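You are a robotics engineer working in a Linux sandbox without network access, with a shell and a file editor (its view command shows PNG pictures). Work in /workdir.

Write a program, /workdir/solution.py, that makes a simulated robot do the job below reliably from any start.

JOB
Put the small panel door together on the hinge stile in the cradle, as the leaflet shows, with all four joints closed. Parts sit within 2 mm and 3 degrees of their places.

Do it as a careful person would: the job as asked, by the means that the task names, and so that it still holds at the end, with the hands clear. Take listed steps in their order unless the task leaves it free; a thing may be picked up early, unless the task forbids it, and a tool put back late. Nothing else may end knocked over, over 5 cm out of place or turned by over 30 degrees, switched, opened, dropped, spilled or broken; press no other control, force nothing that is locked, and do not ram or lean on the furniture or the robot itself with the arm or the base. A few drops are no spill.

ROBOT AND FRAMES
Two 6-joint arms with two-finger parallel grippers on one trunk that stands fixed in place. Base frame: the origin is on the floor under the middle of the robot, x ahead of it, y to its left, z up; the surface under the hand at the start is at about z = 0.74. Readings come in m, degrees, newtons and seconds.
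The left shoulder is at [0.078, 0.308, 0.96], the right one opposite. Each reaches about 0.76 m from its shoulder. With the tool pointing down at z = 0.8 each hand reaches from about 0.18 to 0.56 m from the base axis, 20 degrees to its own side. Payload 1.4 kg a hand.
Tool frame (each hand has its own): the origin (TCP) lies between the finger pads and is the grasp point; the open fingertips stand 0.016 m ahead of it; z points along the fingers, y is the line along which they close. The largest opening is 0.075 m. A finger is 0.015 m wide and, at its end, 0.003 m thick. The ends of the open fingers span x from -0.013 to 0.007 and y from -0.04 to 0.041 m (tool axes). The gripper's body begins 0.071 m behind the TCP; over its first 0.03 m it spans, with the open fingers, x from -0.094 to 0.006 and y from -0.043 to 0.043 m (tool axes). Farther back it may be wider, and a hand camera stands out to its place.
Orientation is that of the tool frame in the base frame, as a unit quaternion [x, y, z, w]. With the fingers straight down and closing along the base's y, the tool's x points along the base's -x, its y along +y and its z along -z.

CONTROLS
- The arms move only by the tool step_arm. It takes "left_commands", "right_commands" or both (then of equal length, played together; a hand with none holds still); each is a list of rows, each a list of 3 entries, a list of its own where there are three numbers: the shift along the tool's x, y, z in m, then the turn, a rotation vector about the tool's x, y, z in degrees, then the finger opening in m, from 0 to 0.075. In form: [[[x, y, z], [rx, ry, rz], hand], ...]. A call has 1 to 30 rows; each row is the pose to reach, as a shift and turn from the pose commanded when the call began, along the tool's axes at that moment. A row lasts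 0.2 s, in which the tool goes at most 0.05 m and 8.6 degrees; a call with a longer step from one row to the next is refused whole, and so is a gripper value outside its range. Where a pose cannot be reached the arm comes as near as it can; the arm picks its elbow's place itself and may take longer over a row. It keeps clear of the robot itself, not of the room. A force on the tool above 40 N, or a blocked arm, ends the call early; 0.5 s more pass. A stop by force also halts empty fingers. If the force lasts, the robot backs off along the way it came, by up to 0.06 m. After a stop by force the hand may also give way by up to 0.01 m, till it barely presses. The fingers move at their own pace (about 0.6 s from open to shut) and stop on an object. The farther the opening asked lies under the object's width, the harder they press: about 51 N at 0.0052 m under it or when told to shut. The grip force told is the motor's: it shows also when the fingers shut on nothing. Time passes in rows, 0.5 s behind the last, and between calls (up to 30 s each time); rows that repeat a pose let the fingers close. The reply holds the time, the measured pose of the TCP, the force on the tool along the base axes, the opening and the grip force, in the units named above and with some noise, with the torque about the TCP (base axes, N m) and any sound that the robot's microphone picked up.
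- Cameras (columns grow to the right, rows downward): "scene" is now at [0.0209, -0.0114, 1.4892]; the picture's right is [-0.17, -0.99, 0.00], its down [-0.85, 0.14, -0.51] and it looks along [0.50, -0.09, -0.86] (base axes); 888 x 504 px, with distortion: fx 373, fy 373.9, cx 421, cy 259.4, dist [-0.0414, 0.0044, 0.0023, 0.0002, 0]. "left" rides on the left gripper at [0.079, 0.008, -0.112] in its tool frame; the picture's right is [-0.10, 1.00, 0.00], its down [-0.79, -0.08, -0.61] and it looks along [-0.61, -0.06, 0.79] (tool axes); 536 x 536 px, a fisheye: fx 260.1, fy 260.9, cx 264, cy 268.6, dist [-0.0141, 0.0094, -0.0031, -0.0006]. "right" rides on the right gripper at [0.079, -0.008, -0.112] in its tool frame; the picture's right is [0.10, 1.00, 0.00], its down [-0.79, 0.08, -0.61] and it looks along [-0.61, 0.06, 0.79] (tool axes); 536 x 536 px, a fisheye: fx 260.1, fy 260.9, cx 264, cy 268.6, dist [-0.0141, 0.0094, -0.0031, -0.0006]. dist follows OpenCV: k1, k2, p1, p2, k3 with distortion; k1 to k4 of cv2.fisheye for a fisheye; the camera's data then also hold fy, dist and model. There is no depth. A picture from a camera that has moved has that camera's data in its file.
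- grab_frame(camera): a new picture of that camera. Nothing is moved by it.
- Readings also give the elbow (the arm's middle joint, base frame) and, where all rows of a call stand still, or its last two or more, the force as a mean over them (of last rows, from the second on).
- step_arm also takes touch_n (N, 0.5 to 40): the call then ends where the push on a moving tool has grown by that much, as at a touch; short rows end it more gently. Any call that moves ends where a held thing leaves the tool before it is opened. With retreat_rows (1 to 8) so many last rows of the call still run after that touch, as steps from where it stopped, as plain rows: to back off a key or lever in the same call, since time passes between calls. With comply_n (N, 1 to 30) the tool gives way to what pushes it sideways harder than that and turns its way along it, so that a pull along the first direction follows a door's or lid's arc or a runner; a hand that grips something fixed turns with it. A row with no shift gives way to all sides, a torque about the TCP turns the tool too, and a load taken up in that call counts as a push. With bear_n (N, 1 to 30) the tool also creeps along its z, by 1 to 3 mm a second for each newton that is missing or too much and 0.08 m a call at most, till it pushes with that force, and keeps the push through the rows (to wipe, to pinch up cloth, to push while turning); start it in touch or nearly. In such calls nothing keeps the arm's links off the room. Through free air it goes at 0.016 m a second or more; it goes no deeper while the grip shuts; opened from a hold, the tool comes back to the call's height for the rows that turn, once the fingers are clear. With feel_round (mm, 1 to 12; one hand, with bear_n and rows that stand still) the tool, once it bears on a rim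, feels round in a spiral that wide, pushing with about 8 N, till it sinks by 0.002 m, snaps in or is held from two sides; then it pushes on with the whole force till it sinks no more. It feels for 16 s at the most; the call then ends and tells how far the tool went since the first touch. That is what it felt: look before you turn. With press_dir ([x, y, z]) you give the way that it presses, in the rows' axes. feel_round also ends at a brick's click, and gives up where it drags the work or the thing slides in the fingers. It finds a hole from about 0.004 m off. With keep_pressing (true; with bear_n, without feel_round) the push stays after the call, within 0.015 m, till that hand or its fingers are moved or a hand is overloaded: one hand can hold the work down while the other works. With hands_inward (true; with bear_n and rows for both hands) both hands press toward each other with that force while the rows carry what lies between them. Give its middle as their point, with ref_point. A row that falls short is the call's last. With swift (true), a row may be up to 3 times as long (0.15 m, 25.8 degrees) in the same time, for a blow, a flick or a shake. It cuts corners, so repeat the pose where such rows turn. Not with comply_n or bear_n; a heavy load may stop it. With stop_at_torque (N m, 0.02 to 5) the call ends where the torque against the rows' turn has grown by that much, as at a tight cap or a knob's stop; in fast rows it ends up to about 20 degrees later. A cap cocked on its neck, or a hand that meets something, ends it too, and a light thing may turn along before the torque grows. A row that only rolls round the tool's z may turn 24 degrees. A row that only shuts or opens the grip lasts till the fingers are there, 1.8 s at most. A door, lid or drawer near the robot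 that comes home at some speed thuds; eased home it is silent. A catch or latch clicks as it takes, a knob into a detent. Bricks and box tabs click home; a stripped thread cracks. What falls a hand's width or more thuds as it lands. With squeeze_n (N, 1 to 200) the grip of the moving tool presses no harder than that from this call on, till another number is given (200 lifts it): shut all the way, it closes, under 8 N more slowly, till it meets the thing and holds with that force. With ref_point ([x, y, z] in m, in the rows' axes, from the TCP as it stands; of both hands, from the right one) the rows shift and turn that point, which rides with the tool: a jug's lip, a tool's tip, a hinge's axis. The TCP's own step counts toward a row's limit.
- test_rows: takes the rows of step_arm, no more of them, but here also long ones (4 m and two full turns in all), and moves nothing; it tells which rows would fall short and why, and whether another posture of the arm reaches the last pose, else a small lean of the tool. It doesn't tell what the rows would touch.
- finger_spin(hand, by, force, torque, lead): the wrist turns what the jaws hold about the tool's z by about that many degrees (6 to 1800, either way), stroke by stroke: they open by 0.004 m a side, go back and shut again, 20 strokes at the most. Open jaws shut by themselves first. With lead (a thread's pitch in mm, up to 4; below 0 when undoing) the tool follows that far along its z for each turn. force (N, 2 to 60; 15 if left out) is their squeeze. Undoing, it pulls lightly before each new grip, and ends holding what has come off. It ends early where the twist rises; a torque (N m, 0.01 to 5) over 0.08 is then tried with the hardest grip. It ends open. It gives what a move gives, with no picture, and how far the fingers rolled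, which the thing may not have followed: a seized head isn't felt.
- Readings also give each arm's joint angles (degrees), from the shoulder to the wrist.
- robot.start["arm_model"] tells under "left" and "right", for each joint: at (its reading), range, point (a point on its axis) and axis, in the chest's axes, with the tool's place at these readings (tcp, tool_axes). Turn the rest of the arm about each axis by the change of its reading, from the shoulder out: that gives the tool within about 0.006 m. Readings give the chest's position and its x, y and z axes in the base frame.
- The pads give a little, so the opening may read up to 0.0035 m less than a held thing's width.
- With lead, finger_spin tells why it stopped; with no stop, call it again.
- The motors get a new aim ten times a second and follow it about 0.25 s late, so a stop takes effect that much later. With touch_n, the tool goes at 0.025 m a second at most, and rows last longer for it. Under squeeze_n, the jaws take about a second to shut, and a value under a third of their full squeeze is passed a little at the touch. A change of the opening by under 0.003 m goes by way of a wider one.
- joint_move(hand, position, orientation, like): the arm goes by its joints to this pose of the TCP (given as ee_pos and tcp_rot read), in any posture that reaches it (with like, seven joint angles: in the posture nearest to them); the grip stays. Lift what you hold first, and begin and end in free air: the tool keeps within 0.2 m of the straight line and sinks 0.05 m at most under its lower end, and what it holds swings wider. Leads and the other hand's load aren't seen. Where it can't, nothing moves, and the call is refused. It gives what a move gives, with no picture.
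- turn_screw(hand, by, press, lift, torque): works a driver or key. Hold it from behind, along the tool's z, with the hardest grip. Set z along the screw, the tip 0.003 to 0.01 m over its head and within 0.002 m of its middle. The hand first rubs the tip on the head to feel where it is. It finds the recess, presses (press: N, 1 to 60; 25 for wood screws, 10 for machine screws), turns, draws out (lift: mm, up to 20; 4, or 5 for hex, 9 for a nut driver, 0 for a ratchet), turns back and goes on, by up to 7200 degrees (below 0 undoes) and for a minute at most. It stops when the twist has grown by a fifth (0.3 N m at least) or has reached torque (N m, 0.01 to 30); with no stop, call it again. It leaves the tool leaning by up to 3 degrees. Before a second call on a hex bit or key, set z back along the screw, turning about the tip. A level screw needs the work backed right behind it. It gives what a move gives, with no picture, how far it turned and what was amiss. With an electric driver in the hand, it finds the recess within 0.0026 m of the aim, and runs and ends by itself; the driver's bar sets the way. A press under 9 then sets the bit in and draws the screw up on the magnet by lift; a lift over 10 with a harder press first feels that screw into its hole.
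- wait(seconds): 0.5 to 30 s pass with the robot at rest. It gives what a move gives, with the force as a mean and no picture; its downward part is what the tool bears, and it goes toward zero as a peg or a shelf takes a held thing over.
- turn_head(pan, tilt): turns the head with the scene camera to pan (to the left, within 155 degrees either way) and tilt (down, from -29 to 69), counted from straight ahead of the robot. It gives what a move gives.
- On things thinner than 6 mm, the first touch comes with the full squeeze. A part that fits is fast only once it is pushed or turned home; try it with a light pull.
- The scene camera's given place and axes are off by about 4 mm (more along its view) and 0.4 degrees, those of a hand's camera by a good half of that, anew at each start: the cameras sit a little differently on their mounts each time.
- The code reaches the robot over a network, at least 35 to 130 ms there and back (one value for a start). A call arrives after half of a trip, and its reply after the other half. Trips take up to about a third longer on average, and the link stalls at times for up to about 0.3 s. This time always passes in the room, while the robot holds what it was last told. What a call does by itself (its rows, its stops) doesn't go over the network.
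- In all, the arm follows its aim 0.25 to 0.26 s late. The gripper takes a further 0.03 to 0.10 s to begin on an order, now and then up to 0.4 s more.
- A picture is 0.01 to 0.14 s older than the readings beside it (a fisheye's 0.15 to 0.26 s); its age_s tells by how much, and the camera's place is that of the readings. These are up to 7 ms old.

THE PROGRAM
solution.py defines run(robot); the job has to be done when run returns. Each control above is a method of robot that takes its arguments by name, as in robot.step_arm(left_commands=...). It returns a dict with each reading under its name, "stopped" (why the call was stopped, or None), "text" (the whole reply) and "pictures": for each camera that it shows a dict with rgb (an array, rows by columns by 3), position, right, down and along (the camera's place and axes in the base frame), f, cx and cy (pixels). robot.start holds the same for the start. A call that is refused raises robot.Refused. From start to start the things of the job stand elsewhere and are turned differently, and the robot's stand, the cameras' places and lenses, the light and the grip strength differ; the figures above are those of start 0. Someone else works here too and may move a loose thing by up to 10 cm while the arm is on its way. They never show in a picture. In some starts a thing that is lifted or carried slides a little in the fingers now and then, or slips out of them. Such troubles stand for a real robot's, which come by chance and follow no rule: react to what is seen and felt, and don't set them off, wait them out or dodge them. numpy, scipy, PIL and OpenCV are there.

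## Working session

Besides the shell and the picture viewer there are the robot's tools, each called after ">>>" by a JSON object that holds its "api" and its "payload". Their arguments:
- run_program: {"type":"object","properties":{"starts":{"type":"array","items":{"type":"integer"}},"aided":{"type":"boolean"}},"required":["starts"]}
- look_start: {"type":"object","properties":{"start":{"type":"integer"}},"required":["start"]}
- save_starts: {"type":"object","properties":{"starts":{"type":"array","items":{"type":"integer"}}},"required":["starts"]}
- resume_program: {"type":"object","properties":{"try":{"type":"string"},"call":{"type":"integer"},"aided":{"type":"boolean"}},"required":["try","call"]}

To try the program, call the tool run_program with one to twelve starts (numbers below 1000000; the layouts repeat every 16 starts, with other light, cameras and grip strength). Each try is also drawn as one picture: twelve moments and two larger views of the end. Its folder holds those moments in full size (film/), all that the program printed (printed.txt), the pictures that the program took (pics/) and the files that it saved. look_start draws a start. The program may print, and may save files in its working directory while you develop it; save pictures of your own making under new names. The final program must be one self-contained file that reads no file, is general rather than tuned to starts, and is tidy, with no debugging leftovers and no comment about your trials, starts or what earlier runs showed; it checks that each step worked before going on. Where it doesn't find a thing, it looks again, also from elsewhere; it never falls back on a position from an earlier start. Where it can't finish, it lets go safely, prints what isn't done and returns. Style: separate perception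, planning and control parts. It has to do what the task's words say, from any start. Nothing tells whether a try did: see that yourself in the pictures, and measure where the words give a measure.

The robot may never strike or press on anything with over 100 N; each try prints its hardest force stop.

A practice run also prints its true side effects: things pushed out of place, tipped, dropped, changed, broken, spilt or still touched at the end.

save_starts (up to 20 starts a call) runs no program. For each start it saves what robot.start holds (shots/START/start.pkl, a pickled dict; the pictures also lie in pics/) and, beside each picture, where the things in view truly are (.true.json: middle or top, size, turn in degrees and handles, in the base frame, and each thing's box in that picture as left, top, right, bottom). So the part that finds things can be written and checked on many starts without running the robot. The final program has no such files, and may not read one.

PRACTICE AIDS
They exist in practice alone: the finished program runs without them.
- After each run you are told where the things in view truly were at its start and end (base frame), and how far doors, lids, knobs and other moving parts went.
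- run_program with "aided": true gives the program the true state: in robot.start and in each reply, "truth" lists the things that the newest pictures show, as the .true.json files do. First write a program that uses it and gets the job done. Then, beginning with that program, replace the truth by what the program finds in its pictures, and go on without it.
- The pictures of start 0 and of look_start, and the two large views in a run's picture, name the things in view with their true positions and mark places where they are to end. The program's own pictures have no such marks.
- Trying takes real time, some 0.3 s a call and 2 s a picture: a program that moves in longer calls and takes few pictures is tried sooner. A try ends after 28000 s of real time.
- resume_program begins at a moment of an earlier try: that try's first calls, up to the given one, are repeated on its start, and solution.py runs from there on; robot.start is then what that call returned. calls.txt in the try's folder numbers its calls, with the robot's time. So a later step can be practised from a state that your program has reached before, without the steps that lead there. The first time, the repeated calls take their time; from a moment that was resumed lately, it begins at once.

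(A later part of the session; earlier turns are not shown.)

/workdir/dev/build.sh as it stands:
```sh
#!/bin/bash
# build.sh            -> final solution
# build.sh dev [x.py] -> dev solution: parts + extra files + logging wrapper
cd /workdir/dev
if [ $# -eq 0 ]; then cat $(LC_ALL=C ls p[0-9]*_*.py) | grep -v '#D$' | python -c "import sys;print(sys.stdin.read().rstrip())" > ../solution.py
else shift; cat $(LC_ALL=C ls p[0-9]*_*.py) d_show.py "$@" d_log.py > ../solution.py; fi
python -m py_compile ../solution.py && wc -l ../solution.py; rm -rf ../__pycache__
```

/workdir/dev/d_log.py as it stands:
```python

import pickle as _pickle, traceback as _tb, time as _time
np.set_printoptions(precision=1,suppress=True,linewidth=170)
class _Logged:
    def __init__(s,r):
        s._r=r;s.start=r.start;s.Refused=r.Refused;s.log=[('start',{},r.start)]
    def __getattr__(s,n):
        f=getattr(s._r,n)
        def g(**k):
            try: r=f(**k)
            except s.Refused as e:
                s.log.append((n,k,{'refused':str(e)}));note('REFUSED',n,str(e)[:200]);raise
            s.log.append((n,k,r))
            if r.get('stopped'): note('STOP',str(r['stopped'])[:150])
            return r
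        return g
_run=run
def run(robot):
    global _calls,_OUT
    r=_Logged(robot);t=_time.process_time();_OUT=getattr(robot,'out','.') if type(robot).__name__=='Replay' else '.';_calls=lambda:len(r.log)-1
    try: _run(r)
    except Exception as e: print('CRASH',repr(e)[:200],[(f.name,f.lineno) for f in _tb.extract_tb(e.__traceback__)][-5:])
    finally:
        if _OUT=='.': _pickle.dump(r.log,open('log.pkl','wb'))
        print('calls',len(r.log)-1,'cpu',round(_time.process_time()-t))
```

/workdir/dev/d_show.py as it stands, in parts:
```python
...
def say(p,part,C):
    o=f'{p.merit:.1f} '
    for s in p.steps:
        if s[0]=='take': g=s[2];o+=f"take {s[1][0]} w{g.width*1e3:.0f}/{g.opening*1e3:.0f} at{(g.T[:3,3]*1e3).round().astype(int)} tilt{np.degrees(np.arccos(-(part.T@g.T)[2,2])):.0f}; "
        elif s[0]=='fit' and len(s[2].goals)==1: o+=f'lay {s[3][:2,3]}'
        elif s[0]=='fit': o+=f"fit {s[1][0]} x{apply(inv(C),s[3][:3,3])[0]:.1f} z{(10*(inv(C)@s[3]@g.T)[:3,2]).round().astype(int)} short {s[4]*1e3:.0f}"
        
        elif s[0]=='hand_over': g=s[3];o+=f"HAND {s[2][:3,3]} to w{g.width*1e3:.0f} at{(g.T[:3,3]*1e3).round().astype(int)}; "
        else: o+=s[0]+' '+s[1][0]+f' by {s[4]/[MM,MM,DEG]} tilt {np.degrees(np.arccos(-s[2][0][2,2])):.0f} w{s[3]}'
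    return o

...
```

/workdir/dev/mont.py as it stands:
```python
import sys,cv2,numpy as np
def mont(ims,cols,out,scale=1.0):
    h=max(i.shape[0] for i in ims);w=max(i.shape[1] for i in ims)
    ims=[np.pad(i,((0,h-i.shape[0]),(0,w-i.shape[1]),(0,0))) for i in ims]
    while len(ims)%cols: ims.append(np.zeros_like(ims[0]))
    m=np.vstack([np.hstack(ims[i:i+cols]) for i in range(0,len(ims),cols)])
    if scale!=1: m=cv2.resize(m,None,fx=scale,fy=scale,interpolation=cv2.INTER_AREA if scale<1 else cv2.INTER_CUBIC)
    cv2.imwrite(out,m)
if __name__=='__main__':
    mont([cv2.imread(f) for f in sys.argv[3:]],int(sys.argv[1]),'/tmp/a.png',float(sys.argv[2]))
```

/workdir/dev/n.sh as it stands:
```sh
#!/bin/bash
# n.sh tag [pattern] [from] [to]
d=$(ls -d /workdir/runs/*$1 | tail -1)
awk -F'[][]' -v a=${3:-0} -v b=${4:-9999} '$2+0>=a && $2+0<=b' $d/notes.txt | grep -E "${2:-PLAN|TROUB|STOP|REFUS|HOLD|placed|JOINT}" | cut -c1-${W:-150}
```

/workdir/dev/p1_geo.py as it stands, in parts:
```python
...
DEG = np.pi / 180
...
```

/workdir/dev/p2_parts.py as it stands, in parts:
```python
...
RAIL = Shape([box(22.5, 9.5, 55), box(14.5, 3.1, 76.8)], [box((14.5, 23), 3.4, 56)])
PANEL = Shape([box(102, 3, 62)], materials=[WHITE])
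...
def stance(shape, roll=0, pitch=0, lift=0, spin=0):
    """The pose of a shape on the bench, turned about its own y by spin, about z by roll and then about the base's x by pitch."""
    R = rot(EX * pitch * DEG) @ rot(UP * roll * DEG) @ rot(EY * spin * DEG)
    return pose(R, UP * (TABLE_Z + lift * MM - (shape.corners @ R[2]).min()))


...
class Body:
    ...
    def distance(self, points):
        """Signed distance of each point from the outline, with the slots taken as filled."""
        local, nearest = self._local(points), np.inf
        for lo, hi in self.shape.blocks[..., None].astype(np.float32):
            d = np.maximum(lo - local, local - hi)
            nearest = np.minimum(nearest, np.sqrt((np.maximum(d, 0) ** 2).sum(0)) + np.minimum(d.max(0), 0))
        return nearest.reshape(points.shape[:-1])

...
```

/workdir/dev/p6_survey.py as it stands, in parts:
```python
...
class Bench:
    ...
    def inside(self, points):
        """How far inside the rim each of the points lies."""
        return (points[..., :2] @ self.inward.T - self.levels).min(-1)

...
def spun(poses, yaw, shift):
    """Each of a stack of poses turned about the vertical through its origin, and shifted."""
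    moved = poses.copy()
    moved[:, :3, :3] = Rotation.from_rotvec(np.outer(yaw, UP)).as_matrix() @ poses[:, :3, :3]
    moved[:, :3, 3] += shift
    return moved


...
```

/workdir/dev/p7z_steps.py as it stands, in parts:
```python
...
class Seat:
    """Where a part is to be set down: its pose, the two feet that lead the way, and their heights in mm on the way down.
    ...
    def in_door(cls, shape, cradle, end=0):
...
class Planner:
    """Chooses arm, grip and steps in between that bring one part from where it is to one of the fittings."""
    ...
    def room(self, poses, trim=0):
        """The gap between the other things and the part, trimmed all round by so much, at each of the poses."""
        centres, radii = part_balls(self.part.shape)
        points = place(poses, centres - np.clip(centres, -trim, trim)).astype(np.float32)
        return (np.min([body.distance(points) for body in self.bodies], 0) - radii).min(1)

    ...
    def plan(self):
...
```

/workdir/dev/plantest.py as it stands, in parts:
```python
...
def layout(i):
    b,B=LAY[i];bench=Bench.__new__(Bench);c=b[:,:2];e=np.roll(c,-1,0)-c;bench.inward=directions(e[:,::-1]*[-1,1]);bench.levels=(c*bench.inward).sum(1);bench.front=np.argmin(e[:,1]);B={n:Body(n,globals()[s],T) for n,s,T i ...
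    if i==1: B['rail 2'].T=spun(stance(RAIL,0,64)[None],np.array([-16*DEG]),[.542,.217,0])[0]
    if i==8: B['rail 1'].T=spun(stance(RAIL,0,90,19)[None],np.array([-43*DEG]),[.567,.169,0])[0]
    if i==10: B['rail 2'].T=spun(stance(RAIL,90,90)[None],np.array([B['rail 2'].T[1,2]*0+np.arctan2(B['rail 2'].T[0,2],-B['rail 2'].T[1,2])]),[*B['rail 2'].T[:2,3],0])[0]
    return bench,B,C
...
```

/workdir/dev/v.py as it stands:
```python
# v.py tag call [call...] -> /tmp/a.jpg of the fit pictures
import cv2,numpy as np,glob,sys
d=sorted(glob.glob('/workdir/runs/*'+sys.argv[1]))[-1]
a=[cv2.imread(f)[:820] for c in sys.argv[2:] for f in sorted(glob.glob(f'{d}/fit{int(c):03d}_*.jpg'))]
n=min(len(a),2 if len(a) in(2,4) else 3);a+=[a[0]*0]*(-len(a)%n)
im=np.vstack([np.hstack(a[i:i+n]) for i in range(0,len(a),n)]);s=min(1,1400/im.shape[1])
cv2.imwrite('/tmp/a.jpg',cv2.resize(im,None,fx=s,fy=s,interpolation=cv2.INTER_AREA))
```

```bash
cd /workdir/dev; mkdir -p /tmp/old && cp bak/f2/p*.py /tmp/old/ && cp dv.py mont.py plantest.py layouts.pkl /tmp/old/ && sed 's/{s\[4\]\/\[MM,MM,DEG\]}/{difference(s[2][-1]@inv(s[2][0])@part.T,part.T)[[0,1,5]]\/[MM,MM,DEG]}/' d_show.py > /tmp/old/d_show.py; cat > pantest.py <<'E'
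from plantest import *
rng=np.random.default_rng(1);out=[]
for i in (13,3,13,2,5,6,8,11,1,12,0,4,7,9):
    bench,B,C=layout(i);B['rail 1'].T,B['rail 2'].T=[Seat.in_door(RAIL,C,e).home for e in (-1,1)];F=[Seat.in_door(PANEL,C)];others=[b for b in B.values() if b.name!='panel']
    P=Planner(cal,bench,others,B['panel'],[])
    while 1:
        T=spun(stance(PANEL,0,90)[None],rng.uniform(0,7,1),[*rng.uniform([.35,-.35],[.6,.3]),0])[0]
        if not out: T=spun(stance(PANEL,0,90)[None],np.array([20*DEG]),[.39,-.05,0])[0];print(P.room(T[None]),bench.inside(T[:3,3]));break
        if P.room(T[None])[0]>.002 and bench.inside(T[:3,3])>.02 and min(b.distance(T[None,:3,3])[0] for b in others)>.03: break
    B['panel'].T=T;p=Planner(cal,bench,others,B['panel'],F).plan();out.append(1);print(i,T[:2,3],say(p,B['panel'],C)[:70],flush=True)
E
cp pantest.py /tmp/old/; export OMP_NUM_THREADS=1 OPENBLAS_NUM_THREADS=1; (timeout 500 python pantest.py > /tmp/s1.txt 2>&1 &  (cd /tmp/old; timeout 500 python pantest.py > /tmp/s2.txt 2>&1); wait); paste /tmp/s1.txt /tmp/s2.txt | tr -s ' '
```

```text
[-0.01] 0.09915127895674264	[-0.01] 0.09915127895674264
13 [ 0.39 -0.05] -inf 	13 [ 0.39 -0.05] -inf 
3 [ 0.38 -0.09] -3.7 take l w6/58 at[79 0 44] tilt90; HAND [ 0.52 -0.03 1.08] to w6 	3 [ 0.38 -0.09] -3.7 take l w6/58 at[79 0 44] tilt90; HAND [0.43 0.02 0.94] to w6 at[
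13 [0.37 0.21] -4.8 drag l by [-30. 195. 0.] tilt 43 w0.055	13 [0.37 0.21] -4.4 drag l by [-30. 195. -0.] tilt 0 w0.055
2 [0.35 0.07] -4.7 drag l by [-30. 195. 0.] tilt 0 w0.055	2 [0.35 0.07] -4.4 drag l by [-30. 195. 0.] tilt 32 w0.055
5 [ 0.39 -0.09] -5.2 drag l by [ -75. -180. 0.] tilt 43 w0.055	5 [ 0.39 -0.09] -4.9 drag l by [ -75. -180. -0.] tilt 39 w0.055
6 [0.38 0.13] -3.4 take r w6/42 at[-90 0 43] tilt90; lay [ 0.53 -0.22]	6 [0.38 0.13] -3.4 take r w6/42 at[-90 0 43] tilt90; lay [ 0.53 -0.22]
8 [0.41 0.02] -3.3 drag l by [-15. 15. 0.] tilt 0 w0.055	8 [0.41 0.02] -3.3 take l w6/49 at[ 97 0 -61] tilt90; HAND [ 0.32 -0. 0.92] to 
11 [0.37 0.13] -3.7 take r w6/58 at[ 42 0 -51] tilt90; HAND [0.44 0.04 1.1 ] to w6 	11 [0.37 0.13] -3.7 take r w6/58 at[ 42 0 -51] tilt90; HAND [ 0.48 -0.04 1.01] to 
1 [0.36 0.07] -3.6 take r w6/58 at[ 44 0 -52] tilt90; HAND [ 0.44 -0.09 1.08] to 	1 [0.36 0.07] -3.6 take r w6/58 at[ 44 0 -52] tilt90; HAND [0.45 0.06 1.03] to w6 
12 [0.42 0.19] -3.5 take r w6/58 at[ 60 0 -52] tilt90; HAND [0.5 0.09 1.09] to w6 	12 [0.42 0.19] -3.5 take r w6/58 at[ 60 0 -52] tilt90; HAND [ 0.54 -0.03 1.08] to 
0 [0.38 0.02] -5.3 drag l by [ -30. -195. 0.] tilt 32 w0.055	0 [0.38 0.02] -5.0 drag l by [ -30. -195. -0.] tilt 32 w0.055
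4 [0.36 0.05] -4.2 take r w6/58 at[ 9 0 -59] tilt90; HAND [0.4 0.11 1.06] to w6 	4 [0.36 0.05] -4.2 take r w6/58 at[ 9 0 -59] tilt90; HAND [ 0.49 -0.07 1.05] to 
7 [ 0.37 -0.02] -5.4 drag l by [-45. 180. 0.] tilt 20 w0.055	7 [ 0.37 -0.02] -5.1 drag l by [-45. 180. -0.] tilt 20 w0.055
9 [0.37 0.07] -3.5 take r w6/58 at[-42 0 51] tilt90; lay [ 0.47 -0.18]	9 [0.37 0.07] -3.5 take r w6/58 at[-42 0 51] tilt90; lay [ 0.47 -0.18]
```

```bash
cd /workdir/dev; ./build.sh dev; mkdir -p bak/f3; cp p[0-9]*.py d_show.py bak/f3/; rm -rf /workdir/runs/04[1-5]*/pics /workdir/runs/041*/fit*.jpg; df -h /workdir | tail -1
```

```text
2823 ../solution.py
/dev/vda        252G   31G   51G  38% /
```

>>> {"api": "run_program", "payload": {"starts": [308,324,340,356,314,330,304,311,313,302,303,300], "aided": true}}

```text
start 308: the program ran to its end; ended at 1688 s after 788 calls; force stops 0; side effects: none; picture: runs/048_start308/film.png
truly, at the start (base frame, m): door rail middle [0.68, -0.057, 0.749], turned -164.0 degrees; door rail middle [0.556, 0.144, 0.749], turned -101.0 degrees; plywood panel middle [0.516, -0.326, 0.81], turned -14.0 degrees; plain stile middle [0.496, -0.403, 0.78], turned -14.0 degrees; rail rest middle [0.54, 0.23, 0.755], turned -90.0 degrees; panel rest middle [0.506, -0.364, 0.755], turned -14.0 degrees
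truly, at the end (base frame, m): door rail middle [0.55, -0.178, 0.852], turned 90.0 degrees; door rail middle [0.55, 0.057, 0.852], turned -90.0 degrees; plywood panel middle [0.55, -0.06, 0.851], turned -90.0 degrees; plain stile middle [0.55, -0.06, 0.929], turned 90.0 degrees; panel rest middle [0.506, -0.361, 0.755], turned -16.0 degrees
Setback: the panel does not go in.
Setback: the panel does not go in.
Setback: the panel does not go in.
The door is together and its joints are closed.
calls 788 cpu 215

start 324: the program ran to its end; ended at 984 s after 412 calls; force stops 0; side effects: none; picture: runs/048_start324/film.png
truly, at the start (base frame, m): door rail middle [0.68, -0.057, 0.749], turned -164.0 degrees; door rail middle [0.556, 0.144, 0.749], turned -101.0 degrees; plywood panel middle [0.516, -0.326, 0.81], turned -14.0 degrees; plain stile middle [0.496, -0.403, 0.78], turned -14.0 degrees; rail rest middle [0.54, 0.23, 0.755], turned -90.0 degrees; panel rest middle [0.506, -0.364, 0.755], turned -14.0 degrees
truly, at the end (base frame, m): door rail middle [0.55, -0.178, 0.852], turned 90.0 degrees; door rail middle [0.55, 0.057, 0.852], turned -90.0 degrees; plywood panel middle [0.55, -0.061, 0.851], turned -90.0 degrees; plain stile middle [0.55, -0.06, 0.929], turned 90.0 degrees; panel rest middle [0.506, -0.364, 0.755], turned -15.0 degrees
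The door is together and its joints are closed.
calls 412 cpu 103

start 340: the program ran to its end; ended at 1957 s after 883 calls; force stops 0; side effects: none; picture: runs/048_start340/film.png
truly, at the start (base frame, m): door rail middle [0.68, -0.057, 0.749], turned -164.0 degrees; door rail middle [0.556, 0.144, 0.749], turned -101.0 degrees; plywood panel middle [0.516, -0.326, 0.81], turned -14.0 degrees; plain stile middle [0.496, -0.403, 0.78], turned -14.0 degrees; hinge stile middle [0.55, -0.06, 0.774], turned -90.0 degrees; rail rest middle [0.54, 0.23, 0.755], turned -90.0 degrees; panel rest middle [0.506, -0.364, 0.755], turned -14.0 degrees
truly, at the end (base frame, m): door rail middle [0.55, -0.178, 0.852], turned 90.0 degrees; door rail middle [0.55, 0.057, 0.852], turned -90.0 degrees; plywood panel middle [0.55, -0.061, 0.851], turned 90.0 degrees; plain stile middle [0.549, -0.061, 0.929], turned 90.0 degrees; panel rest middle [0.506, -0.361, 0.755], turned -16.0 degrees
Setback: the rail 2 has slipped out of the left hand.
Setback: the panel does not go in.
Setback: the panel does not go in.
Setback: the panel is not where it was.
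Setback: the panel is not where it was.
The door is together and its joints are closed.
calls 883 cpu 229

start 356: the program ran to its end; ended at 1063 s after 450 calls; force stops 0; side effects: none; picture: runs/048_start356/film.png
truly, at the start (base frame, m): door rail middle [0.68, -0.057, 0.749], turned -164.0 degrees; door rail middle [0.556, 0.144, 0.749], turned -101.0 degrees; plywood panel middle [0.516, -0.326, 0.81], turned -14.0 degrees; plain stile middle [0.496, -0.403, 0.78], turned -14.0 degrees; rail rest middle [0.54, 0.23, 0.755], turned -90.0 degrees; panel rest middle [0.506, -0.364, 0.755], turned -14.0 degrees
truly, at the end (base frame, m): door rail middle [0.549, -0.177, 0.852], turned 90.0 degrees; door rail middle [0.55, 0.058, 0.852], turned -90.0 degrees; plywood panel middle [0.55, -0.059, 0.851], turned -90.0 degrees; plain stile middle [0.55, -0.06, 0.929], turned 90.0 degrees; panel rest middle [0.506, -0.364, 0.755], turned -15.0 degrees
Setback: the panel is not where it was put.
The door is together and its joints are closed.
calls 450 cpu 123

start 314: the program ran to its end; ended at 844 s after 372 calls; force stops 0; side effects: none; picture: runs/048_start314/film.png
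truly, at the start (base frame, m): door rail middle [0.604, 0.14, 0.762], turned 67.0 degrees; door rail middle [0.373, -0.05, 0.749], turned -128.0 degrees; plywood panel middle [0.522, -0.281, 0.81], turned -22.0 degrees; plain stile middle [0.492, -0.355, 0.78], turned -22.0 degrees; hinge stile middle [0.5, -0.01, 0.774], turned -90.0 degrees; rail rest middle [0.534, 0.3, 0.755], turned -87.0 degrees; panel rest middle [0.507, -0.318, 0.755], turned -22.0 degrees
truly, at the end (base frame, m): door rail middle [0.5, -0.128, 0.852], turned 90.0 degrees; door rail middle [0.5, 0.107, 0.852], turned -90.0 degrees; plywood panel middle [0.5, -0.011, 0.851], turned 90.0 degrees; plain stile middle [0.5, -0.011, 0.929], turned 90.0 degrees; panel rest middle [0.507, -0.318, 0.755], turned -22.0 degrees
The door is together and its joints are closed.
calls 372 cpu 93

start 330: the program ran to its end; ended at 788 s after 334 calls; force stops 0; side effects: none; picture: runs/048_start330/film.png
truly, at the start (base frame, m): door rail middle [0.604, 0.14, 0.762], turned 67.0 degrees; door rail middle [0.373, -0.05, 0.749], turned -128.0 degrees; plywood panel middle [0.522, -0.281, 0.81], turned -22.0 degrees; plain stile middle [0.492, -0.355, 0.78], turned -22.0 degrees; hinge stile middle [0.5, -0.01, 0.774], turned -90.0 degrees; panel rest middle [0.507, -0.318, 0.755], turned -22.0 degrees; rail rest middle [0.534, 0.3, 0.755], turned -87.0 degrees
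truly, at the end (base frame, m): door rail middle [0.5, 0.107, 0.852], turned -90.0 degrees; door rail middle [0.5, -0.128, 0.852], turned 90.0 degrees; plywood panel middle [0.5, -0.01, 0.851], turned 90.0 degrees; plain stile middle [0.5, -0.01, 0.929], turned 90.0 degrees; panel rest middle [0.507, -0.318, 0.755], turned -22.0 degrees
Setback: the rail 1 is not where it was.
Setback: the rail 1 has slipped out of the right hand.
The door is together and its joints are closed.
calls 334 cpu 84

start 304: the program ran to its end; ended at 758 s after 334 calls; force stops 0; side effects: none; picture: runs/048_start304/film.png
truly, at the start (base frame, m): door rail middle [0.655, 0.077, 0.749], turned 155.0 degrees; door rail middle [0.364, 0.401, 0.749], turned 28.0 degrees; plywood panel middle [0.542, -0.384, 0.81], turned -14.0 degrees; plain stile middle [0.523, -0.462, 0.78], turned -14.0 degrees; rail rest middle [0.471, 0.222, 0.755], turned -114.0 degrees; panel rest middle [0.533, -0.423, 0.755], turned -14.0 degrees
truly, at the end (base frame, m): door rail middle [0.5, 0.007, 0.852], turned -90.0 degrees; door rail middle [0.5, -0.228, 0.852], turned 90.0 degrees; plywood panel middle [0.5, -0.112, 0.851], turned 90.0 degrees; plain stile middle [0.5, -0.111, 0.929], turned 90.0 degrees; panel rest middle [0.533, -0.423, 0.755], turned -14.0 degrees; rail rest middle [0.471, 0.222, 0.755], turned -114.0 degrees
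Setback: the rail 2 is not where it was.
The door is together and its joints are closed.
calls 334 cpu 84

start 311: the program ran to its end; ended at 803 s after 350 calls; force stops 0; side effects: none; picture: runs/048_start311/film.png
truly, at the start (base frame, m): door rail middle [0.382, 0.115, 0.749], turned 53.0 degrees; door rail middle [0.661, 0.22, 0.749], turned 169.0 degrees; plywood panel middle [0.453, -0.293, 0.81], turned -24.0 degrees; plain stile middle [0.421, -0.367, 0.78], turned -24.0 degrees; panel rest middle [0.437, -0.33, 0.755], turned -24.0 degrees; hinge stile middle [0.5, -0.06, 0.774], turned -90.0 degrees; rail rest middle [0.49, 0.23, 0.755], turned -90.0 degrees
truly, at the end (base frame, m): door rail middle [0.5, -0.177, 0.852], turned 90.0 degrees; door rail middle [0.5, 0.058, 0.852], turned -90.0 degrees; plywood panel middle [0.5, -0.059, 0.851], turned -90.0 degrees; plain stile middle [0.5, -0.06, 0.929], turned 90.0 degrees; panel rest middle [0.437, -0.328, 0.755], turned -25.0 degrees
Setback: the rail 1 is not where it was.
Setback: the rail 1 has slipped out of the left hand.
Setback: the rail 2 has slipped out of the left hand.
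The door is together and its joints are closed.
calls 350 cpu 86

start 313: the program ran to its end; ended at 775 s after 344 calls; force stops 0; side effects: none; picture: runs/048_start313/film.png
truly, at the start (base frame, m): door rail middle [0.732, 0.352, 0.749], turned -160.0 degrees; door rail middle [0.445, 0.149, 0.749], turned 15.0 degrees; plywood panel middle [0.466, -0.186, 0.81], turned 5.0 degrees; plain stile middle [0.473, -0.266, 0.78], turned 5.0 degrees; rail rest middle [0.473, 0.313, 0.755], turned -78.0 degrees; hinge stile middle [0.55, 0.04, 0.774], turned -90.0 degrees; panel rest middle [0.47, -0.226, 0.755], turned 5.0 degrees
truly, at the end (base frame, m): door rail middle [0.55, -0.078, 0.852], turned 90.0 degrees; door rail middle [0.55, 0.157, 0.852], turned -90.0 degrees; plywood panel middle [0.55, 0.04, 0.851], turned 90.0 degrees; plain stile middle [0.55, 0.04, 0.929], turned 90.0 degrees; rail rest middle [0.473, 0.313, 0.755], turned -78.0 degrees; panel rest middle [0.469, -0.226, 0.755], turned 5.0 degrees
Setback: the rail 1 has slipped out of the left hand.
The door is together and its joints are closed.
calls 344 cpu 69

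start 302: the program ran to its end; ended at 738 s after 332 calls; force stops 0; side effects: none; picture: runs/048_start302/film.png
truly, at the start (base frame, m): door rail middle [0.4, 0.299, 0.762], turned 29.0 degrees; door rail middle [0.384, 0.207, 0.749], turned 8.0 degrees; plywood panel middle [0.434, -0.19, 0.81], turned 12.0 degrees; plain stile middle [0.45, -0.268, 0.78], turned 12.0 degrees; hinge stile middle [0.5, 0.09, 0.774], turned -90.0 degrees; panel rest middle [0.442, -0.229, 0.755], turned 12.0 degrees; rail rest middle [0.49, 0.38, 0.755], turned -90.0 degrees
truly, at the end (base frame, m): door rail middle [0.5, 0.207, 0.852], turned -90.0 degrees; door rail middle [0.5, -0.028, 0.852], turned 90.0 degrees; plywood panel middle [0.5, 0.09, 0.851], turned 90.0 degrees; plain stile middle [0.5, 0.09, 0.929], turned 90.0 degrees; rail rest middle [0.49, 0.38, 0.755], turned -90.0 degrees; panel rest middle [0.442, -0.229, 0.755], turned 12.0 degrees
The door is together and its joints are closed.
calls 332 cpu 81

start 303: the program ran to its end; ended at 679 s after 310 calls; force stops 0; side effects: none; picture: runs/048_start303/film.png
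truly, at the start (base frame, m): door rail middle [0.388, 0.199, 0.749], turned 44.0 degrees; door rail middle [0.632, 0.486, 0.749], turned 3.0 degrees; plywood panel middle [0.466, -0.203, 0.81], turned 23.0 degrees; plain stile middle [0.498, -0.276, 0.78], turned 23.0 degrees; hinge stile middle [0.5, 0.09, 0.774], turned -90.0 degrees; rail rest middle [0.49, 0.38, 0.755], turned -90.0 degrees; panel rest middle [0.482, -0.239, 0.755], turned 23.0 degrees
truly, at the end (base frame, m): door rail middle [0.5, -0.027, 0.852], turned 90.0 degrees; door rail middle [0.5, 0.208, 0.852], turned -90.0 degrees; plywood panel middle [0.5, 0.09, 0.851], turned 90.0 degrees; plain stile middle [0.5, 0.09, 0.929], turned 90.0 degrees; rail rest middle [0.49, 0.38, 0.755], turned -90.0 degrees; panel rest middle [0.481, -0.238, 0.755], turned 23.0 degrees
The door is together and its joints are closed.
calls 310 cpu 65

start 300: the program ran to its end; ended at 1017 s after 444 calls; force stops 0; side effects: none; picture: runs/048_start300/film.png
truly, at the start (base frame, m): door rail middle [0.46, 0.025, 0.749], turned 152.0 degrees; door rail middle [0.67, -0.09, 0.774], turned 99.0 degrees; plywood panel middle [0.51, -0.36, 0.81], turned 28.0 degrees; plain stile middle [0.548, -0.43, 0.78], turned 28.0 degrees; hinge stile middle [0.6, -0.06, 0.774], turned -90.0 degrees; panel rest middle [0.529, -0.395, 0.755], turned 28.0 degrees; rail rest middle [0.59, 0.23, 0.755], turned -90.0 degrees
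truly, at the end (base frame, m): door rail middle [0.6, -0.177, 0.852], turned 90.0 degrees; door rail middle [0.6, 0.058, 0.852], turned -90.0 degrees; plywood panel middle [0.6, -0.06, 0.851], turned 90.0 degrees; plain stile middle [0.6, -0.06, 0.929], turned 90.0 degrees; panel rest middle [0.529, -0.394, 0.755], turned 28.0 degrees
Setback: the groove of the rail 2 faces the wrong way.
The door is together and its joints are closed.
calls 444 cpu 97
```

```bash
cd /workdir/dev; for s in 308 340 324 356; do echo == $s; W=150 ./n.sh 048_start$s 'PLAN|TROUBLE|AGAIN|EARLY|HOLDING'; done
```

```text
== 308
[39] PLAN rail 1 -4.0 push l by [-15.   0.  15.] tilt 52 w0
[58] PLAN rail 1 -3.9 drag r by [-30.  45.   0.] tilt 43 w0.055
[80] PLAN rail 1 -3.5 drag l by [ 45. 180. -15.] tilt 43 w0.055
[113] PLAN rail 1 -2.7 drag l by [-60. 180.  30.] tilt 43 w0.055
[133] PLAN rail 2 -2.6 take l w45/56 at[ 0 12 -5] tilt37; lay [0.5 0.5]
[166] PLAN rail 1 -1.1 take l w45/73 at[  0 -13 -33] tilt15; fit l x0.1 z[ 0 10 -3] short 0
[214] PLAN rail 2 -1.0 take l w45/73 at[  0 -11   1] tilt8; fit l x-0.1 z[ 0 10 -1] short 0
[256] PLAN panel -2.3 take l w6/34 at[-86   0  54] tilt89; fit l x0.0 z[10  0  0] short 40
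[303]   AGAIN
[345]   AGAIN
[378]   AGAIN
[381] TROUBLE the panel does not go in
[392] HOLDING panel True
[421]   AGAIN
[431]   AGAIN
[460]   AGAIN
[463] TROUBLE the panel does not go in
[473] HOLDING panel True
[506]   AGAIN
[553]   AGAIN
[579]   AGAIN
[583] TROUBLE the panel does not go in
[595] HOLDING panel False
[666] PLAN panel -2.4 take l w6/34 at[-86   0  46] tilt83; fit l x0.0 z[10  0 -1] short 55
[734] PLAN stile -0.9 take r w19/47 at[-29   0  18] tilt60; fit r x0.0 z[-9  0 -5] short 0
== 340
[37] PLAN rail 1 -3.9 push l by [-15.   0.  15.] tilt 52 w0
[53] PLAN rail 1 -3.8 drag r by [-30.  45.   0.] tilt 43 w0.055
[67] PLAN rail 1 -3.7 drag r by [ 0. 15.  0.] tilt 43 w0.055
[81] PLAN rail 1 -3.6 drag l by [ 45. 180. -15.] tilt 43 w0.055
[95] PLAN rail 2 -2.7 take l w45/56 at[  0 -10  -4] tilt30; lay [0.5 0.4]
[126] PLAN rail 1 -2.9 drag l by [-75. 180.  15.] tilt 43 w0.055
[140] PLAN rail 1 -1.7 drag l by [-45.  90.  15.] tilt 39 w0.055
[154] PLAN rail 1 -0.5 take l w45/73 at[  0 -11  -1] tilt7; fit l x0.1 z[ 0 10 -1] short 0
[221] PLAN rail 2 -0.5 take l w45/73 at[  0 -13   3] tilt22; fit l x-0.1 z[ 0  9 -4] short 0
[236] TROUBLE the rail 2 has slipped out of the left hand
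[254] PLAN rail 2 -0.5 take l w45/73 at[ 0  2 -1] tilt10; fit l x-0.1 z[ 0 10 -1] short 0
[313] PLAN panel -2.2 take l w6/34 at[-86   0  55] tilt82; fit l x0.0 z[10  0 -1] short 40
[391]   AGAIN
[412]   AGAIN
[453]   AGAIN
[456] TROUBLE the panel does not go in
[468] HOLDING panel True
[515]   AGAIN
[555]   AGAIN
[596]   AGAIN
[600] TROUBLE the panel does not go in
[610] HOLDING panel False
[622] TROUBLE the panel is not where it was
[633] HOLDING panel False
[645] TROUBLE the panel is not where it was
[655] HOLDING panel False
[733] PLAN panel -2.6 take l w6/34 at[102   0  55] tilt82; fit l x0.0 z[10  0 -1] short 55
[819] PLAN stile -1.0 take r w19/47 at[-29   0  18] tilt60; fit r x0.0 z[-9  0 -5] short 0
== 324
[54] PLAN rail 1 -3.9 drag r by [-30.  75.   0.] tilt 43 w0
[73] PLAN rail 1 -3.2 drag l by [ 60. 180.   0.] tilt 43 w0.055
[107] PLAN rail 1 -2.7 drag l by [-90. 165.  15.] tilt 43 w0.055
[127] PLAN rail 2 -2.5 take l w45/56 at[ 0 12  5] tilt38; lay [0.4 0.3]
[161] PLAN rail 1 -1.1 take l w45/73 at[  0 -13 -33] tilt15; fit l x0.1 z[ 0 10 -3] short 0
[229] PLAN rail 2 -0.4 take l w45/73 at[ 0 11 -1] tilt7; fit l x-0.1 z[ 0 10 -1] short 0
[291] PLAN panel -2.4 take l w6/34 at[-102    0   55] tilt82; fit l x0.0 z[10  0 -1] short 40
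[351] PLAN stile -0.9 take r w19/47 at[-29   0  18] tilt60; fit r x0.0 z[-9  0 -5] short 0
== 356
[41] PLAN rail 1 -4.0 push l by [-15.   0.  15.] tilt 52 w0
[60] PLAN rail 1 -3.8 drag r by [-30.  45.   0.] tilt 43 w0.055
[81] PLAN rail 1 -3.5 drag l by [ 75. 180. -15.] tilt 43 w0.055
[101] PLAN rail 1 -3.0 drag l by [-75. 180.  15.] tilt 43 w0.055
[121] PLAN rail 2 -2.6 take l w45/56 at[  0 -12  -5] tilt37; lay [0.5 0.4]
[156] PLAN rail 1 -1.8 drag l by [-75.  60.  15.] tilt 39 w0.055
[175] PLAN rail 2 -0.5 take l w45/73 at[  0 -11  17] tilt8; fit l x-0.1 z[ 0 10 -1] short 0
[218] PLAN rail 1 -0.4 take l w45/73 at[  0 -11 -16] tilt1; fit l x0.1 z[ 0 10  0] short 0
[274] PLAN panel -2.3 take l w6/34 at[-86   0  54] tilt90; fit l x0.0 z[10  0  0] short 40
[333]   AGAIN
[379] TROUBLE the panel is not where it was put
[389] PLAN stile -0.9 take r w19/47 at[-29   0  18] tilt60; fit r x0.0 z[-9  0 -5] short 0
```

```bash
cd /workdir/dev; W=210 ./n.sh 048_start308 'feet|station|AGAIN|letting|watcher|in hand' 256 346 | tr -s ' '; python v.py 048_start308 289 302
```

```text
[273] in hand [-0.3 0.6 1.2 0.1 -0.3 -0.5] est-true [1.9 2.6 0.9] tilt 2
[279] watcher [ -79.6 -173.1 88. ] own [-1. 0. 0.]
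[281] feet [ -0.6 0.3 183.9 -0.6 -0.6 185.7] tilt [ 0.3 -0.5 -0.3] F [ 0. 0. -0.4] est-true [-0.1 2.5 2.8] tilt 1
[284] feet [ -1.4 0.1 145. -1.4 0.9 144.2] tilt [0.1 0.2 0.2] F [-0.9 0.1 -0.3] est-true [-0.2 2.4 1.6] tilt 0
[288] feet [ 0.8 0.3 145.1 0.8 0.5 145.4] tilt [ 0. -0.1 0.1] F [-0.8 0.4 -0.9] est-true [0.7 2.4 1.3] tilt 1
[288] letting go 40.0 [2. 2. 2. 2. 2. 2. 2. 2. 2. 2. 2. 2. 2. 2.]
[288] station [131. 131.]
[291] feet [ 0.8 -1.1 130.7 0.8 -0.8 132. ] tilt [-0.1 -0.4 0.1] F [ 0.4 -0.1 -1.2] est-true [0.4 2.2 1.4] tilt 0
[291] station [126. 122.]
[294] feet [ -1.5 0.4 125.5 -1.5 1.5 121.6] tilt [-0.3 1.1 0.3] F [-0.6 0.3 -0.9] est-true [0.7 1.3 2.5] tilt 1
[294] station [120. 112.]
[297] feet [ -4.3 -0.2 110.4 -4.9 -0.6 95.1] tilt [-0.7 4.4 -0.1] F [-1.1 0.2 -1.7] est-true [-0.8 2.4 -7.4] tilt 3
[297] station [110. 108.]
[300] feet [ -2.2 0.9 109.8 -2.8 0. 93.9] tilt [ 1.2 4.6 -0.3] F [ 0.4 0.2 -0.2] est-true [ 0.5 1.2 -18.3] tilt 2
[300] station [60. 60.]
[303] feet [ -1.8 10.1 101. -2.1 4.9 91. ] tilt [ 2.8 2.8 -1.6] F [-2.8 1. 2.8] est-true [ 2. 2.4 -11.1] tilt 8
[303] AGAIN
[306] feet [ 6.2 4.3 149.6 4.8 3.7 173.1] tilt [ 2.6 -6.8 -0. ] F [-1.8 0.3 -0.3] est-true [-0.8 2.3 1.9] tilt 8
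[310] feet [ 0. 2. 147.6 0. 1.7 148.5] tilt [ 0.4 -0.3 -0.1] F [-0.1 -0.7 -0.8] est-true [-0.3 2.4 2. ] tilt 1
[314] feet [ -0.7 1.2 144.4 -0.7 1.6 143.1] tilt [0.1 0.3 0.1] F [ 1.1 0.7 -0.7] est-true [-0.3 2.2 1.7] tilt 1
[318] feet [ 1.8 1.7 148.8 1.8 1.3 151. ] tilt [ 0.7 -0.6 -0.1] F [ 1. -0.6 0. ] est-true [0.1 2.8 1.9] tilt 1
[322] feet [ 0.3 1.1 146.3 0.3 1.9 146. ] tilt [0.2 0.1 0.2] F [ 1.8 0.1 -0.7] est-true [-0.6 1.3 2.1] tilt 1
[322] letting go 40.0 [2. 2. 2. 2. 2. 2. 2. 2. 2. 2. 2. 2. 2. 2.]
[322] station [131. 131.]
[325] feet [ 0.9 -0.2 134. 0.9 0.4 134.8] tilt [ 0.4 -0.2 0.2] F [-1. 0.2 -1.1] est-true [0.6 2.6 2.4] tilt 1
[329] feet [ 1. 0.9 132.5 1. 0.3 133. ] tilt [ 0.2 -0.1 -0.2] F [ 1.1 -0.9 -0.9] est-true [-0.2 2.4 2.8] tilt 1
[329] station [126. 122.]
[332] feet [ -2.2 -1. 125.4 -2.2 -1.3 119.9] tilt [-0.3 1.6 -0.1] F [-0.7 -0.1 -2. ] est-true [-0.5 2.2 1.6] tilt 1
[332] station [120. 112.]
[335] feet [ -0.3 2. 126.2 -0.4 0.9 119. ] tilt [ 1.1 2. -0.3] F [-0.8 0.7 -0.2] est-true [-0.1 2.3 2.5] tilt 2
[339] feet [ -3.1 -1.5 111.7 -3.8 -0.9 95.1] tilt [-0.6 4.7 0.2] F [-0.4 1. -1.1] est-true [-0.3 1.5 -6.8] tilt 2
[339] station [110. 108.]
[342] feet [ -2.1 -0.6 111.2 -2.8 -2.1 95.3] tilt [ 0.7 4.6 -0.4] F [ 0.5 -0.1 -0.3] est-true [ 0.5 0.9 -12.9] tilt 2
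[342] station [60. 60.]
[345] feet [ -0.3 11.4 101.4 -0.7 6.3 89.7] tilt [ 2.6 3.3 -1.5] F [-1.4 0.8 4. ] est-true [ 2. 3. -13.6] tilt 7
[345] AGAINTraceback (most recent call last):
  File "/workdir/dev/v.py", line 5, in <module>
    n=min(len(a),2 if len(a) in(2,4) else 3);a+=[a[0]*0]*(-len(a)%n)
                                                 ~^^^
IndexError: list index out of range
```

```bash
cd /workdir/dev; W=210 ./n.sh 048_start308 '.' 292 303 | tr -s ' '; python v.py 048_start308 294 297; cat p6z_sight.py
```

```text
[294] confirms panel 0.24 213 1.0
[294] look ['l', 'r'] ['[-0.4 0.7 -0.6 -0. 0. 0.1]', '[-0.6 0.4 -0.8 -0.3 0. 0.1]'] ce:0.56/230 pt:0.63/145 se:0.66/135 rt:0.74/114 r1:0.57/127 r2:0.41/156 pl:0.24/213
[294] feet [ -1.5 0.4 125.5 -1.5 1.5 121.6] tilt [-0.3 1.1 0.3] F [-0.6 0.3 -0.9] est-true [0.7 1.3 2.5] tilt 1
[294] station [120. 112.]
[297] confirms panel 0.3 215 1.0
[297] look ['l', 'r'] ['[ 0.4 1.1 -0.4 0. 0.1 -0.1]', '[-0.9 0.5 -0.9 -0.3 -0. 0.2]'] ce:0.55/232 pt:0.62/143 se:0.70/132 rt:0.74/114 r1:0.54/115 r2:0.39/155 pl:0.30/215
[297] feet [ -4.3 -0.2 110.4 -4.9 -0.6 95.1] tilt [-0.7 4.4 -0.1] F [-1.1 0.2 -1.7] est-true [-0.8 2.4 -7.4] tilt 3
[297] station [110. 108.]
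[300] confirms panel 0.24 219 0.98
[300] look ['l', 'r'] ['[-0.5 0.1 0.3 -0.1 -0.1 -0. ]', '[-0.6 0.6 -0.8 -0.3 0. 0.1]'] ce:0.56/234 pt:0.64/129 se:0.70/134 rt:0.74/114 r1:0.55/110 r2:0.41/145 pl:0.24/219
[300] feet [ -2.2 0.9 109.8 -2.8 0. 93.9] tilt [ 1.2 4.6 -0.3] F [ 0.4 0.2 -0.2] est-true [ 0.5 1.2 -18.3] tilt 2
[300] station [60. 60.]
[303] confirms panel 0.18 195 0.98
[303] look ['l', 'r'] ['[-1.7 -1.4 0.8 -0.2 -0. -0. ]', '[-2.3 0.9 -2. -0.4 -0.3 0.2]'] ce:0.51/231 pt:0.67/109 se:0.74/99 rt:0.74/114 r1:0.54/82 r2:0.45/186 pl:0.18/195
[303] feet [ -1.8 10.1 101. -2.1 4.9 91. ] tilt [ 2.8 2.8 -1.6] F [-2.8 1. 2.8] est-true [ 2. 2.4 -11.1] tilt 8
[303] AGAIN
class Sight:
    """Keeps the poses of the things on the bench, of the hands and of what they hold up to date."""

    def __init__(self, robot, arms):
        self.robot, self.arms = robot, arms
        self.bodies, self.bench, self.scene, self.tints, self.stocked = [], None, None, {}, False
        self.refuted = []

    def named(self, name):
        return next((body for body in self.bodies if body.name == name), None)

    def besides(self, *excluded):
        return [body for body in self.bodies if body not in excluded]

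    def take(self, camera):
        """A new view in which the arms are masked."""
        view = View(self.robot.grab_frame(camera=camera)['pictures'][camera], self.tints.get(camera))
        self.tints[camera], view.arm = view.tint, self.arms.get(camera)
        if view.arm:
            view.q = joints(camera, view.read @ inv(camera_mount(camera)))
            view.T = view.arm.calibration.camera(view.q)
            view.cover([view.image_of(apply(inv(camera_mount(camera)), wire(piece))) for piece in hand_outline(view.arm.width)], 3)
        return view

    def mask_arms(self, view):
        shell = Rotation.random(40, random_state=0).apply(EX)
        for arm in self.arms.values():
            if arm is not view.arm:
                centres, radii = (np.concatenate(v) for v in zip(arm.links(), (apply(arm.tool, CAMERA_BALLS[:, :3]), CAMERA_BALLS[:, 3])))
                pieces = [apply(arm.tool, wire(piece)) for piece in hand_outline(arm.width)] + list(centres[:, None] + radii[:, None, None] * shell)
                ahead = [(piece - view.T[:3, 3]) @ view.T[:3, 2] > 0.01 for piece in pieces]
                view.cover([view.project(piece[keep]) for piece, keep in zip(pieces, ahead) if keep.sum() > 3], 4)
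        return view

    def loads(self):
        return [arm.held for arm in self.arms.values() if arm.load]

    def overview(self):
        """A new view from the head, set in line with what is known."""
        self.scene = self.mask_arms(self.take('scene'))
        if self.bench is None:
            self.bench = Bench(self.scene)
        Fit([self.scene], self._landmarks()).loosen(self.scene, spread(4, 0.4)).solve()
        return self.scene

    def discover(self, name, views, near=None):
        """Searches the views for a thing. If it is there, that replaces what was known of it."""
        old, filled = self.named(name), name == 'panel rest' and not self.stocked
        known = self.besides(old) + self.loads()
        body = find(name, FULL_REST if filled else THINGS[name], views, known, self.bench, near, self.refuted)
        note('discover', name, body and (np.round(body.dbg, 2).tolist(), body.T[:3, 3] / MM, body.T[2, :3] * 10))  #D
        if body is None:
            return None
        body.shape = LEAFLET_STAND if name == 'leaflet' else THINGS[name]
        if name == 'cradle':
            body.T = frame([*body.T[:2, 3], STANCES[CRADLE][0][2, 3]], UP, body.T[:3, 1] * np.sign(body.T[0, 1]))
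        self.bodies = self.besides(old) + [body]
        if filled:
            self.stocked = True
            self.bodies += [Body(part, THINGS[part], body.T @ pose(None, SLOTS[THINGS[part]]), spread([4, 2, 0.5], [1.5, 0.3, 1], body.T))
                            for part in ('panel', 'stile')]
        return body

    def forget(self, name):
        """Gives up a thing that a closer look has not borne out."""
        body = self.named(name)
        self.refuted.append(body.T[:3, 3])
        self.bodies.remove(body)

    def missing(self):
        return [name for name in THINGS if not self.named(name) and name not in [load.name for load in self.loads()]]

    def take_stock(self, views):
        """Drops what is no longer where it was, and searches the views for all that is missing."""
        shares = {body: agreement(views[0], body, self.bodies + self.loads()) for body in self._landmarks(self.named('cradle'))}
        note('stock', ' '.join(f'{b.name}:{s:.2f}' for b, s in shares.items()))  #D
        doubted = [body for body, share in shares.items() if share < 0.7]
        self.bodies = self.besides(*doubted)
        for name in THINGS:
            if name in self.missing() and (self.stocked or name not in ('panel', 'stile')):
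                self.discover(name, views)
        self.bodies += [body for body in doubted if shares[body] > 0.45 and not self.named(body.name)]

    def confirms(self, body, fit, leeway=0):
        """Whether the pictures of a fit show the body where it is thought to be; leeway points of its outline need not be seen."""
        support, count = fit.support(body)
        share = min(agreement(view, body, fit.all) for view in fit.views)
        note('  confirms', body.name, round(support, 2), count, round(share, 2))  #D
        return share > (0.6 if support > 0.5 else 0.75) and (support * count > (0.1 if body.shape is PANEL else 0.25) * (count - leeway) or count < 12)

    @staticmethod
    def misses(body, fit):
        """Whether much of a body should show in the pictures of a fit and next to nothing of it does."""
        support, count = fit.support(body)
        return support < 0.06 and count > 80

    def _landmarks(self, *excluded):
        return [body for body in self.besides(*excluded) if body.shape is not LEAFLET_STAND]

    def _follow_slip(self, arm, body, views, others):
        """Sets a held body where the views show it, in case it has slid or pivoted between the pads."""
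        axes, expected = np.kron(np.eye(2), arm.tool[:3, :3]), body.T
        lever, cov = axes @ np.block([[np.eye(3), -skew(arm.load.T[:3, 3])], [np.zeros((3, 3)), np.eye(3)]]), axes @ body.cov @ axes.T
        near = Fit(views, [body], others).loosen(body, cov).solve((3, 1.5))
        trials = [(near.worth() + 5, body.T, cov)]
        edge_on = body.shape is PANEL and all(abs(unit(view.T[:3, 3] - body.T[:3, 3]) @ body.T[:3, 1]) < 0.25 for view in views)
        for slide, pivot in ((9, 2), (5, 15)) * (near.weakest(body) < 0.5 and not edge_on):
            body.T, wide = expected, cov + lever @ spread([slide, 1, slide], [1, pivot, 1]) @ lever.T
            trials.append((align(body, wide, views, [body], others), body.T, wide))
        _, body.T, body.cov = max(trials, key=lambda trial: trial[0])

    def find_load(self, arm, watcher):
        """Finds with the watcher's camera how a part sits in the arm's hand, however far it has slid or pivoted."""
        load = arm.load
        load.cov = spread(3, 3)
        fit = self.look([arm, watcher])
        before, support = (load.T, load.doubtful), fit.support(fit.bodies[-1])[0]
        found = inv(arm.tool) @ find_held(arm.held, arm.tool, fit.views[1], self.bodies, self.bench)
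        if np.dot(apart(found, load.T), [1, 0.1]) > 3 * MM:
            load.T, load.cov = found, spread(3, 3)
            fit = self.look([arm, watcher])
            note('find_load', difference(load.T, before[0]) / ([MM] * 3 + [DEG] * 3), load.doubtful, support, fit.support(fit.bodies[-1]))  #D
            if load.doubtful or fit.support(fit.bodies[-1])[0] < 1.15 * support:
                load.T, load.doubtful = before

    def look(self, arms, unsure=()):
        """Takes a picture with each of the arms' cameras and fits everything in them. Returns the fit."""
        views, priors = [self.take(arm.side) for arm in arms], {}
        for view in views:
            calibration = view.arm.calibration
            local = calibration.local
            priors[view] = calibration.doubt(view.q), inv(local) @ view.T
            self.mask_arms(view)
            align(view, priors[view][0], [view], self._landmarks(*unsure), [*unsure, *self.loads()], priors[view][1])
        held = {view: view.arm.load.at(view.T @ inv(view.arm.calibration.mount) @ view.arm.load.T) for view in views if view.arm.load}
        things = self._landmarks() + list(held.values())
        others = [body for body in self.bodies if body not in things] + [arm.held for arm in self.arms.values() if arm.load and arm not in arms]
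        before = {body: body.T for body in things}
        for body in unsure:
            align(body, body.cov, views, [body], [b for b in things + others if b is not body])
        for view, body in held.items():
            self._follow_slip(view.arm, body, views, [b for b in things + others if b is not body])
        fit = Fit(views, things, others)
        for view in views:
            fit.loosen(view, *priors[view])
        for body in self._landmarks(self.named('cradle')):
            fit.loosen(body, *(body.anchor if body.anchor and body not in unsure else (body.cov, before[body])))
        for view, body in held.items():
            fit.loosen(body, body.cov, inv(view.arm.calibration.mount) @ view.arm.load.T, view)
        fit.solve((2, 1.2, 0.8))
        for body in self._landmarks(self.named('cradle')):
            if fit.support(body)[0] > 0.3:
                body.cov = fit.covariance(body) + spread(0.7, 0.3)
            else:
                body.T = before[body]
        for view in views:
            view.arm.calibration.learn(view.q, view.T, fit.covariance(view))
        for view, body in held.items():
            load = view.arm.load
            load.cov, load.doubtful = spread(1.2, 0.8), not self.confirms(body, fit) or fit.weakest(body) < 0.15
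            if not load.doubtful:
                load.T = view.arm.calibration.mount @ inv(view.T) @ body.T
        for body, kept in [(body, body) for body in self.bodies] + [(body, view.arm.load) for view, body in held.items()]:
            if body.shape in GROOVE_AXES and fit.support(body)[0] > 0.4:
                kept.groove = np.clip(kept.groove + sum(groove_evidence(view, body, fit.all) for view in views), -6, 6)
        dump_faces(self, fit)  #D
        note('look', [a.side[0] for a in arms], [f'{difference(v.T, priors[v][1]) / ([MM] * 3 + [DEG] * 3)}' for v in views], ' '.join(f'{b.name[:1] + b.name[-1]}:{fit.support(b)[0]:.2f}/{fit.support(b)[1]}' for b in things if fit.support(b)[1]))  #D
        snap(fit)  #D
        return fit
```

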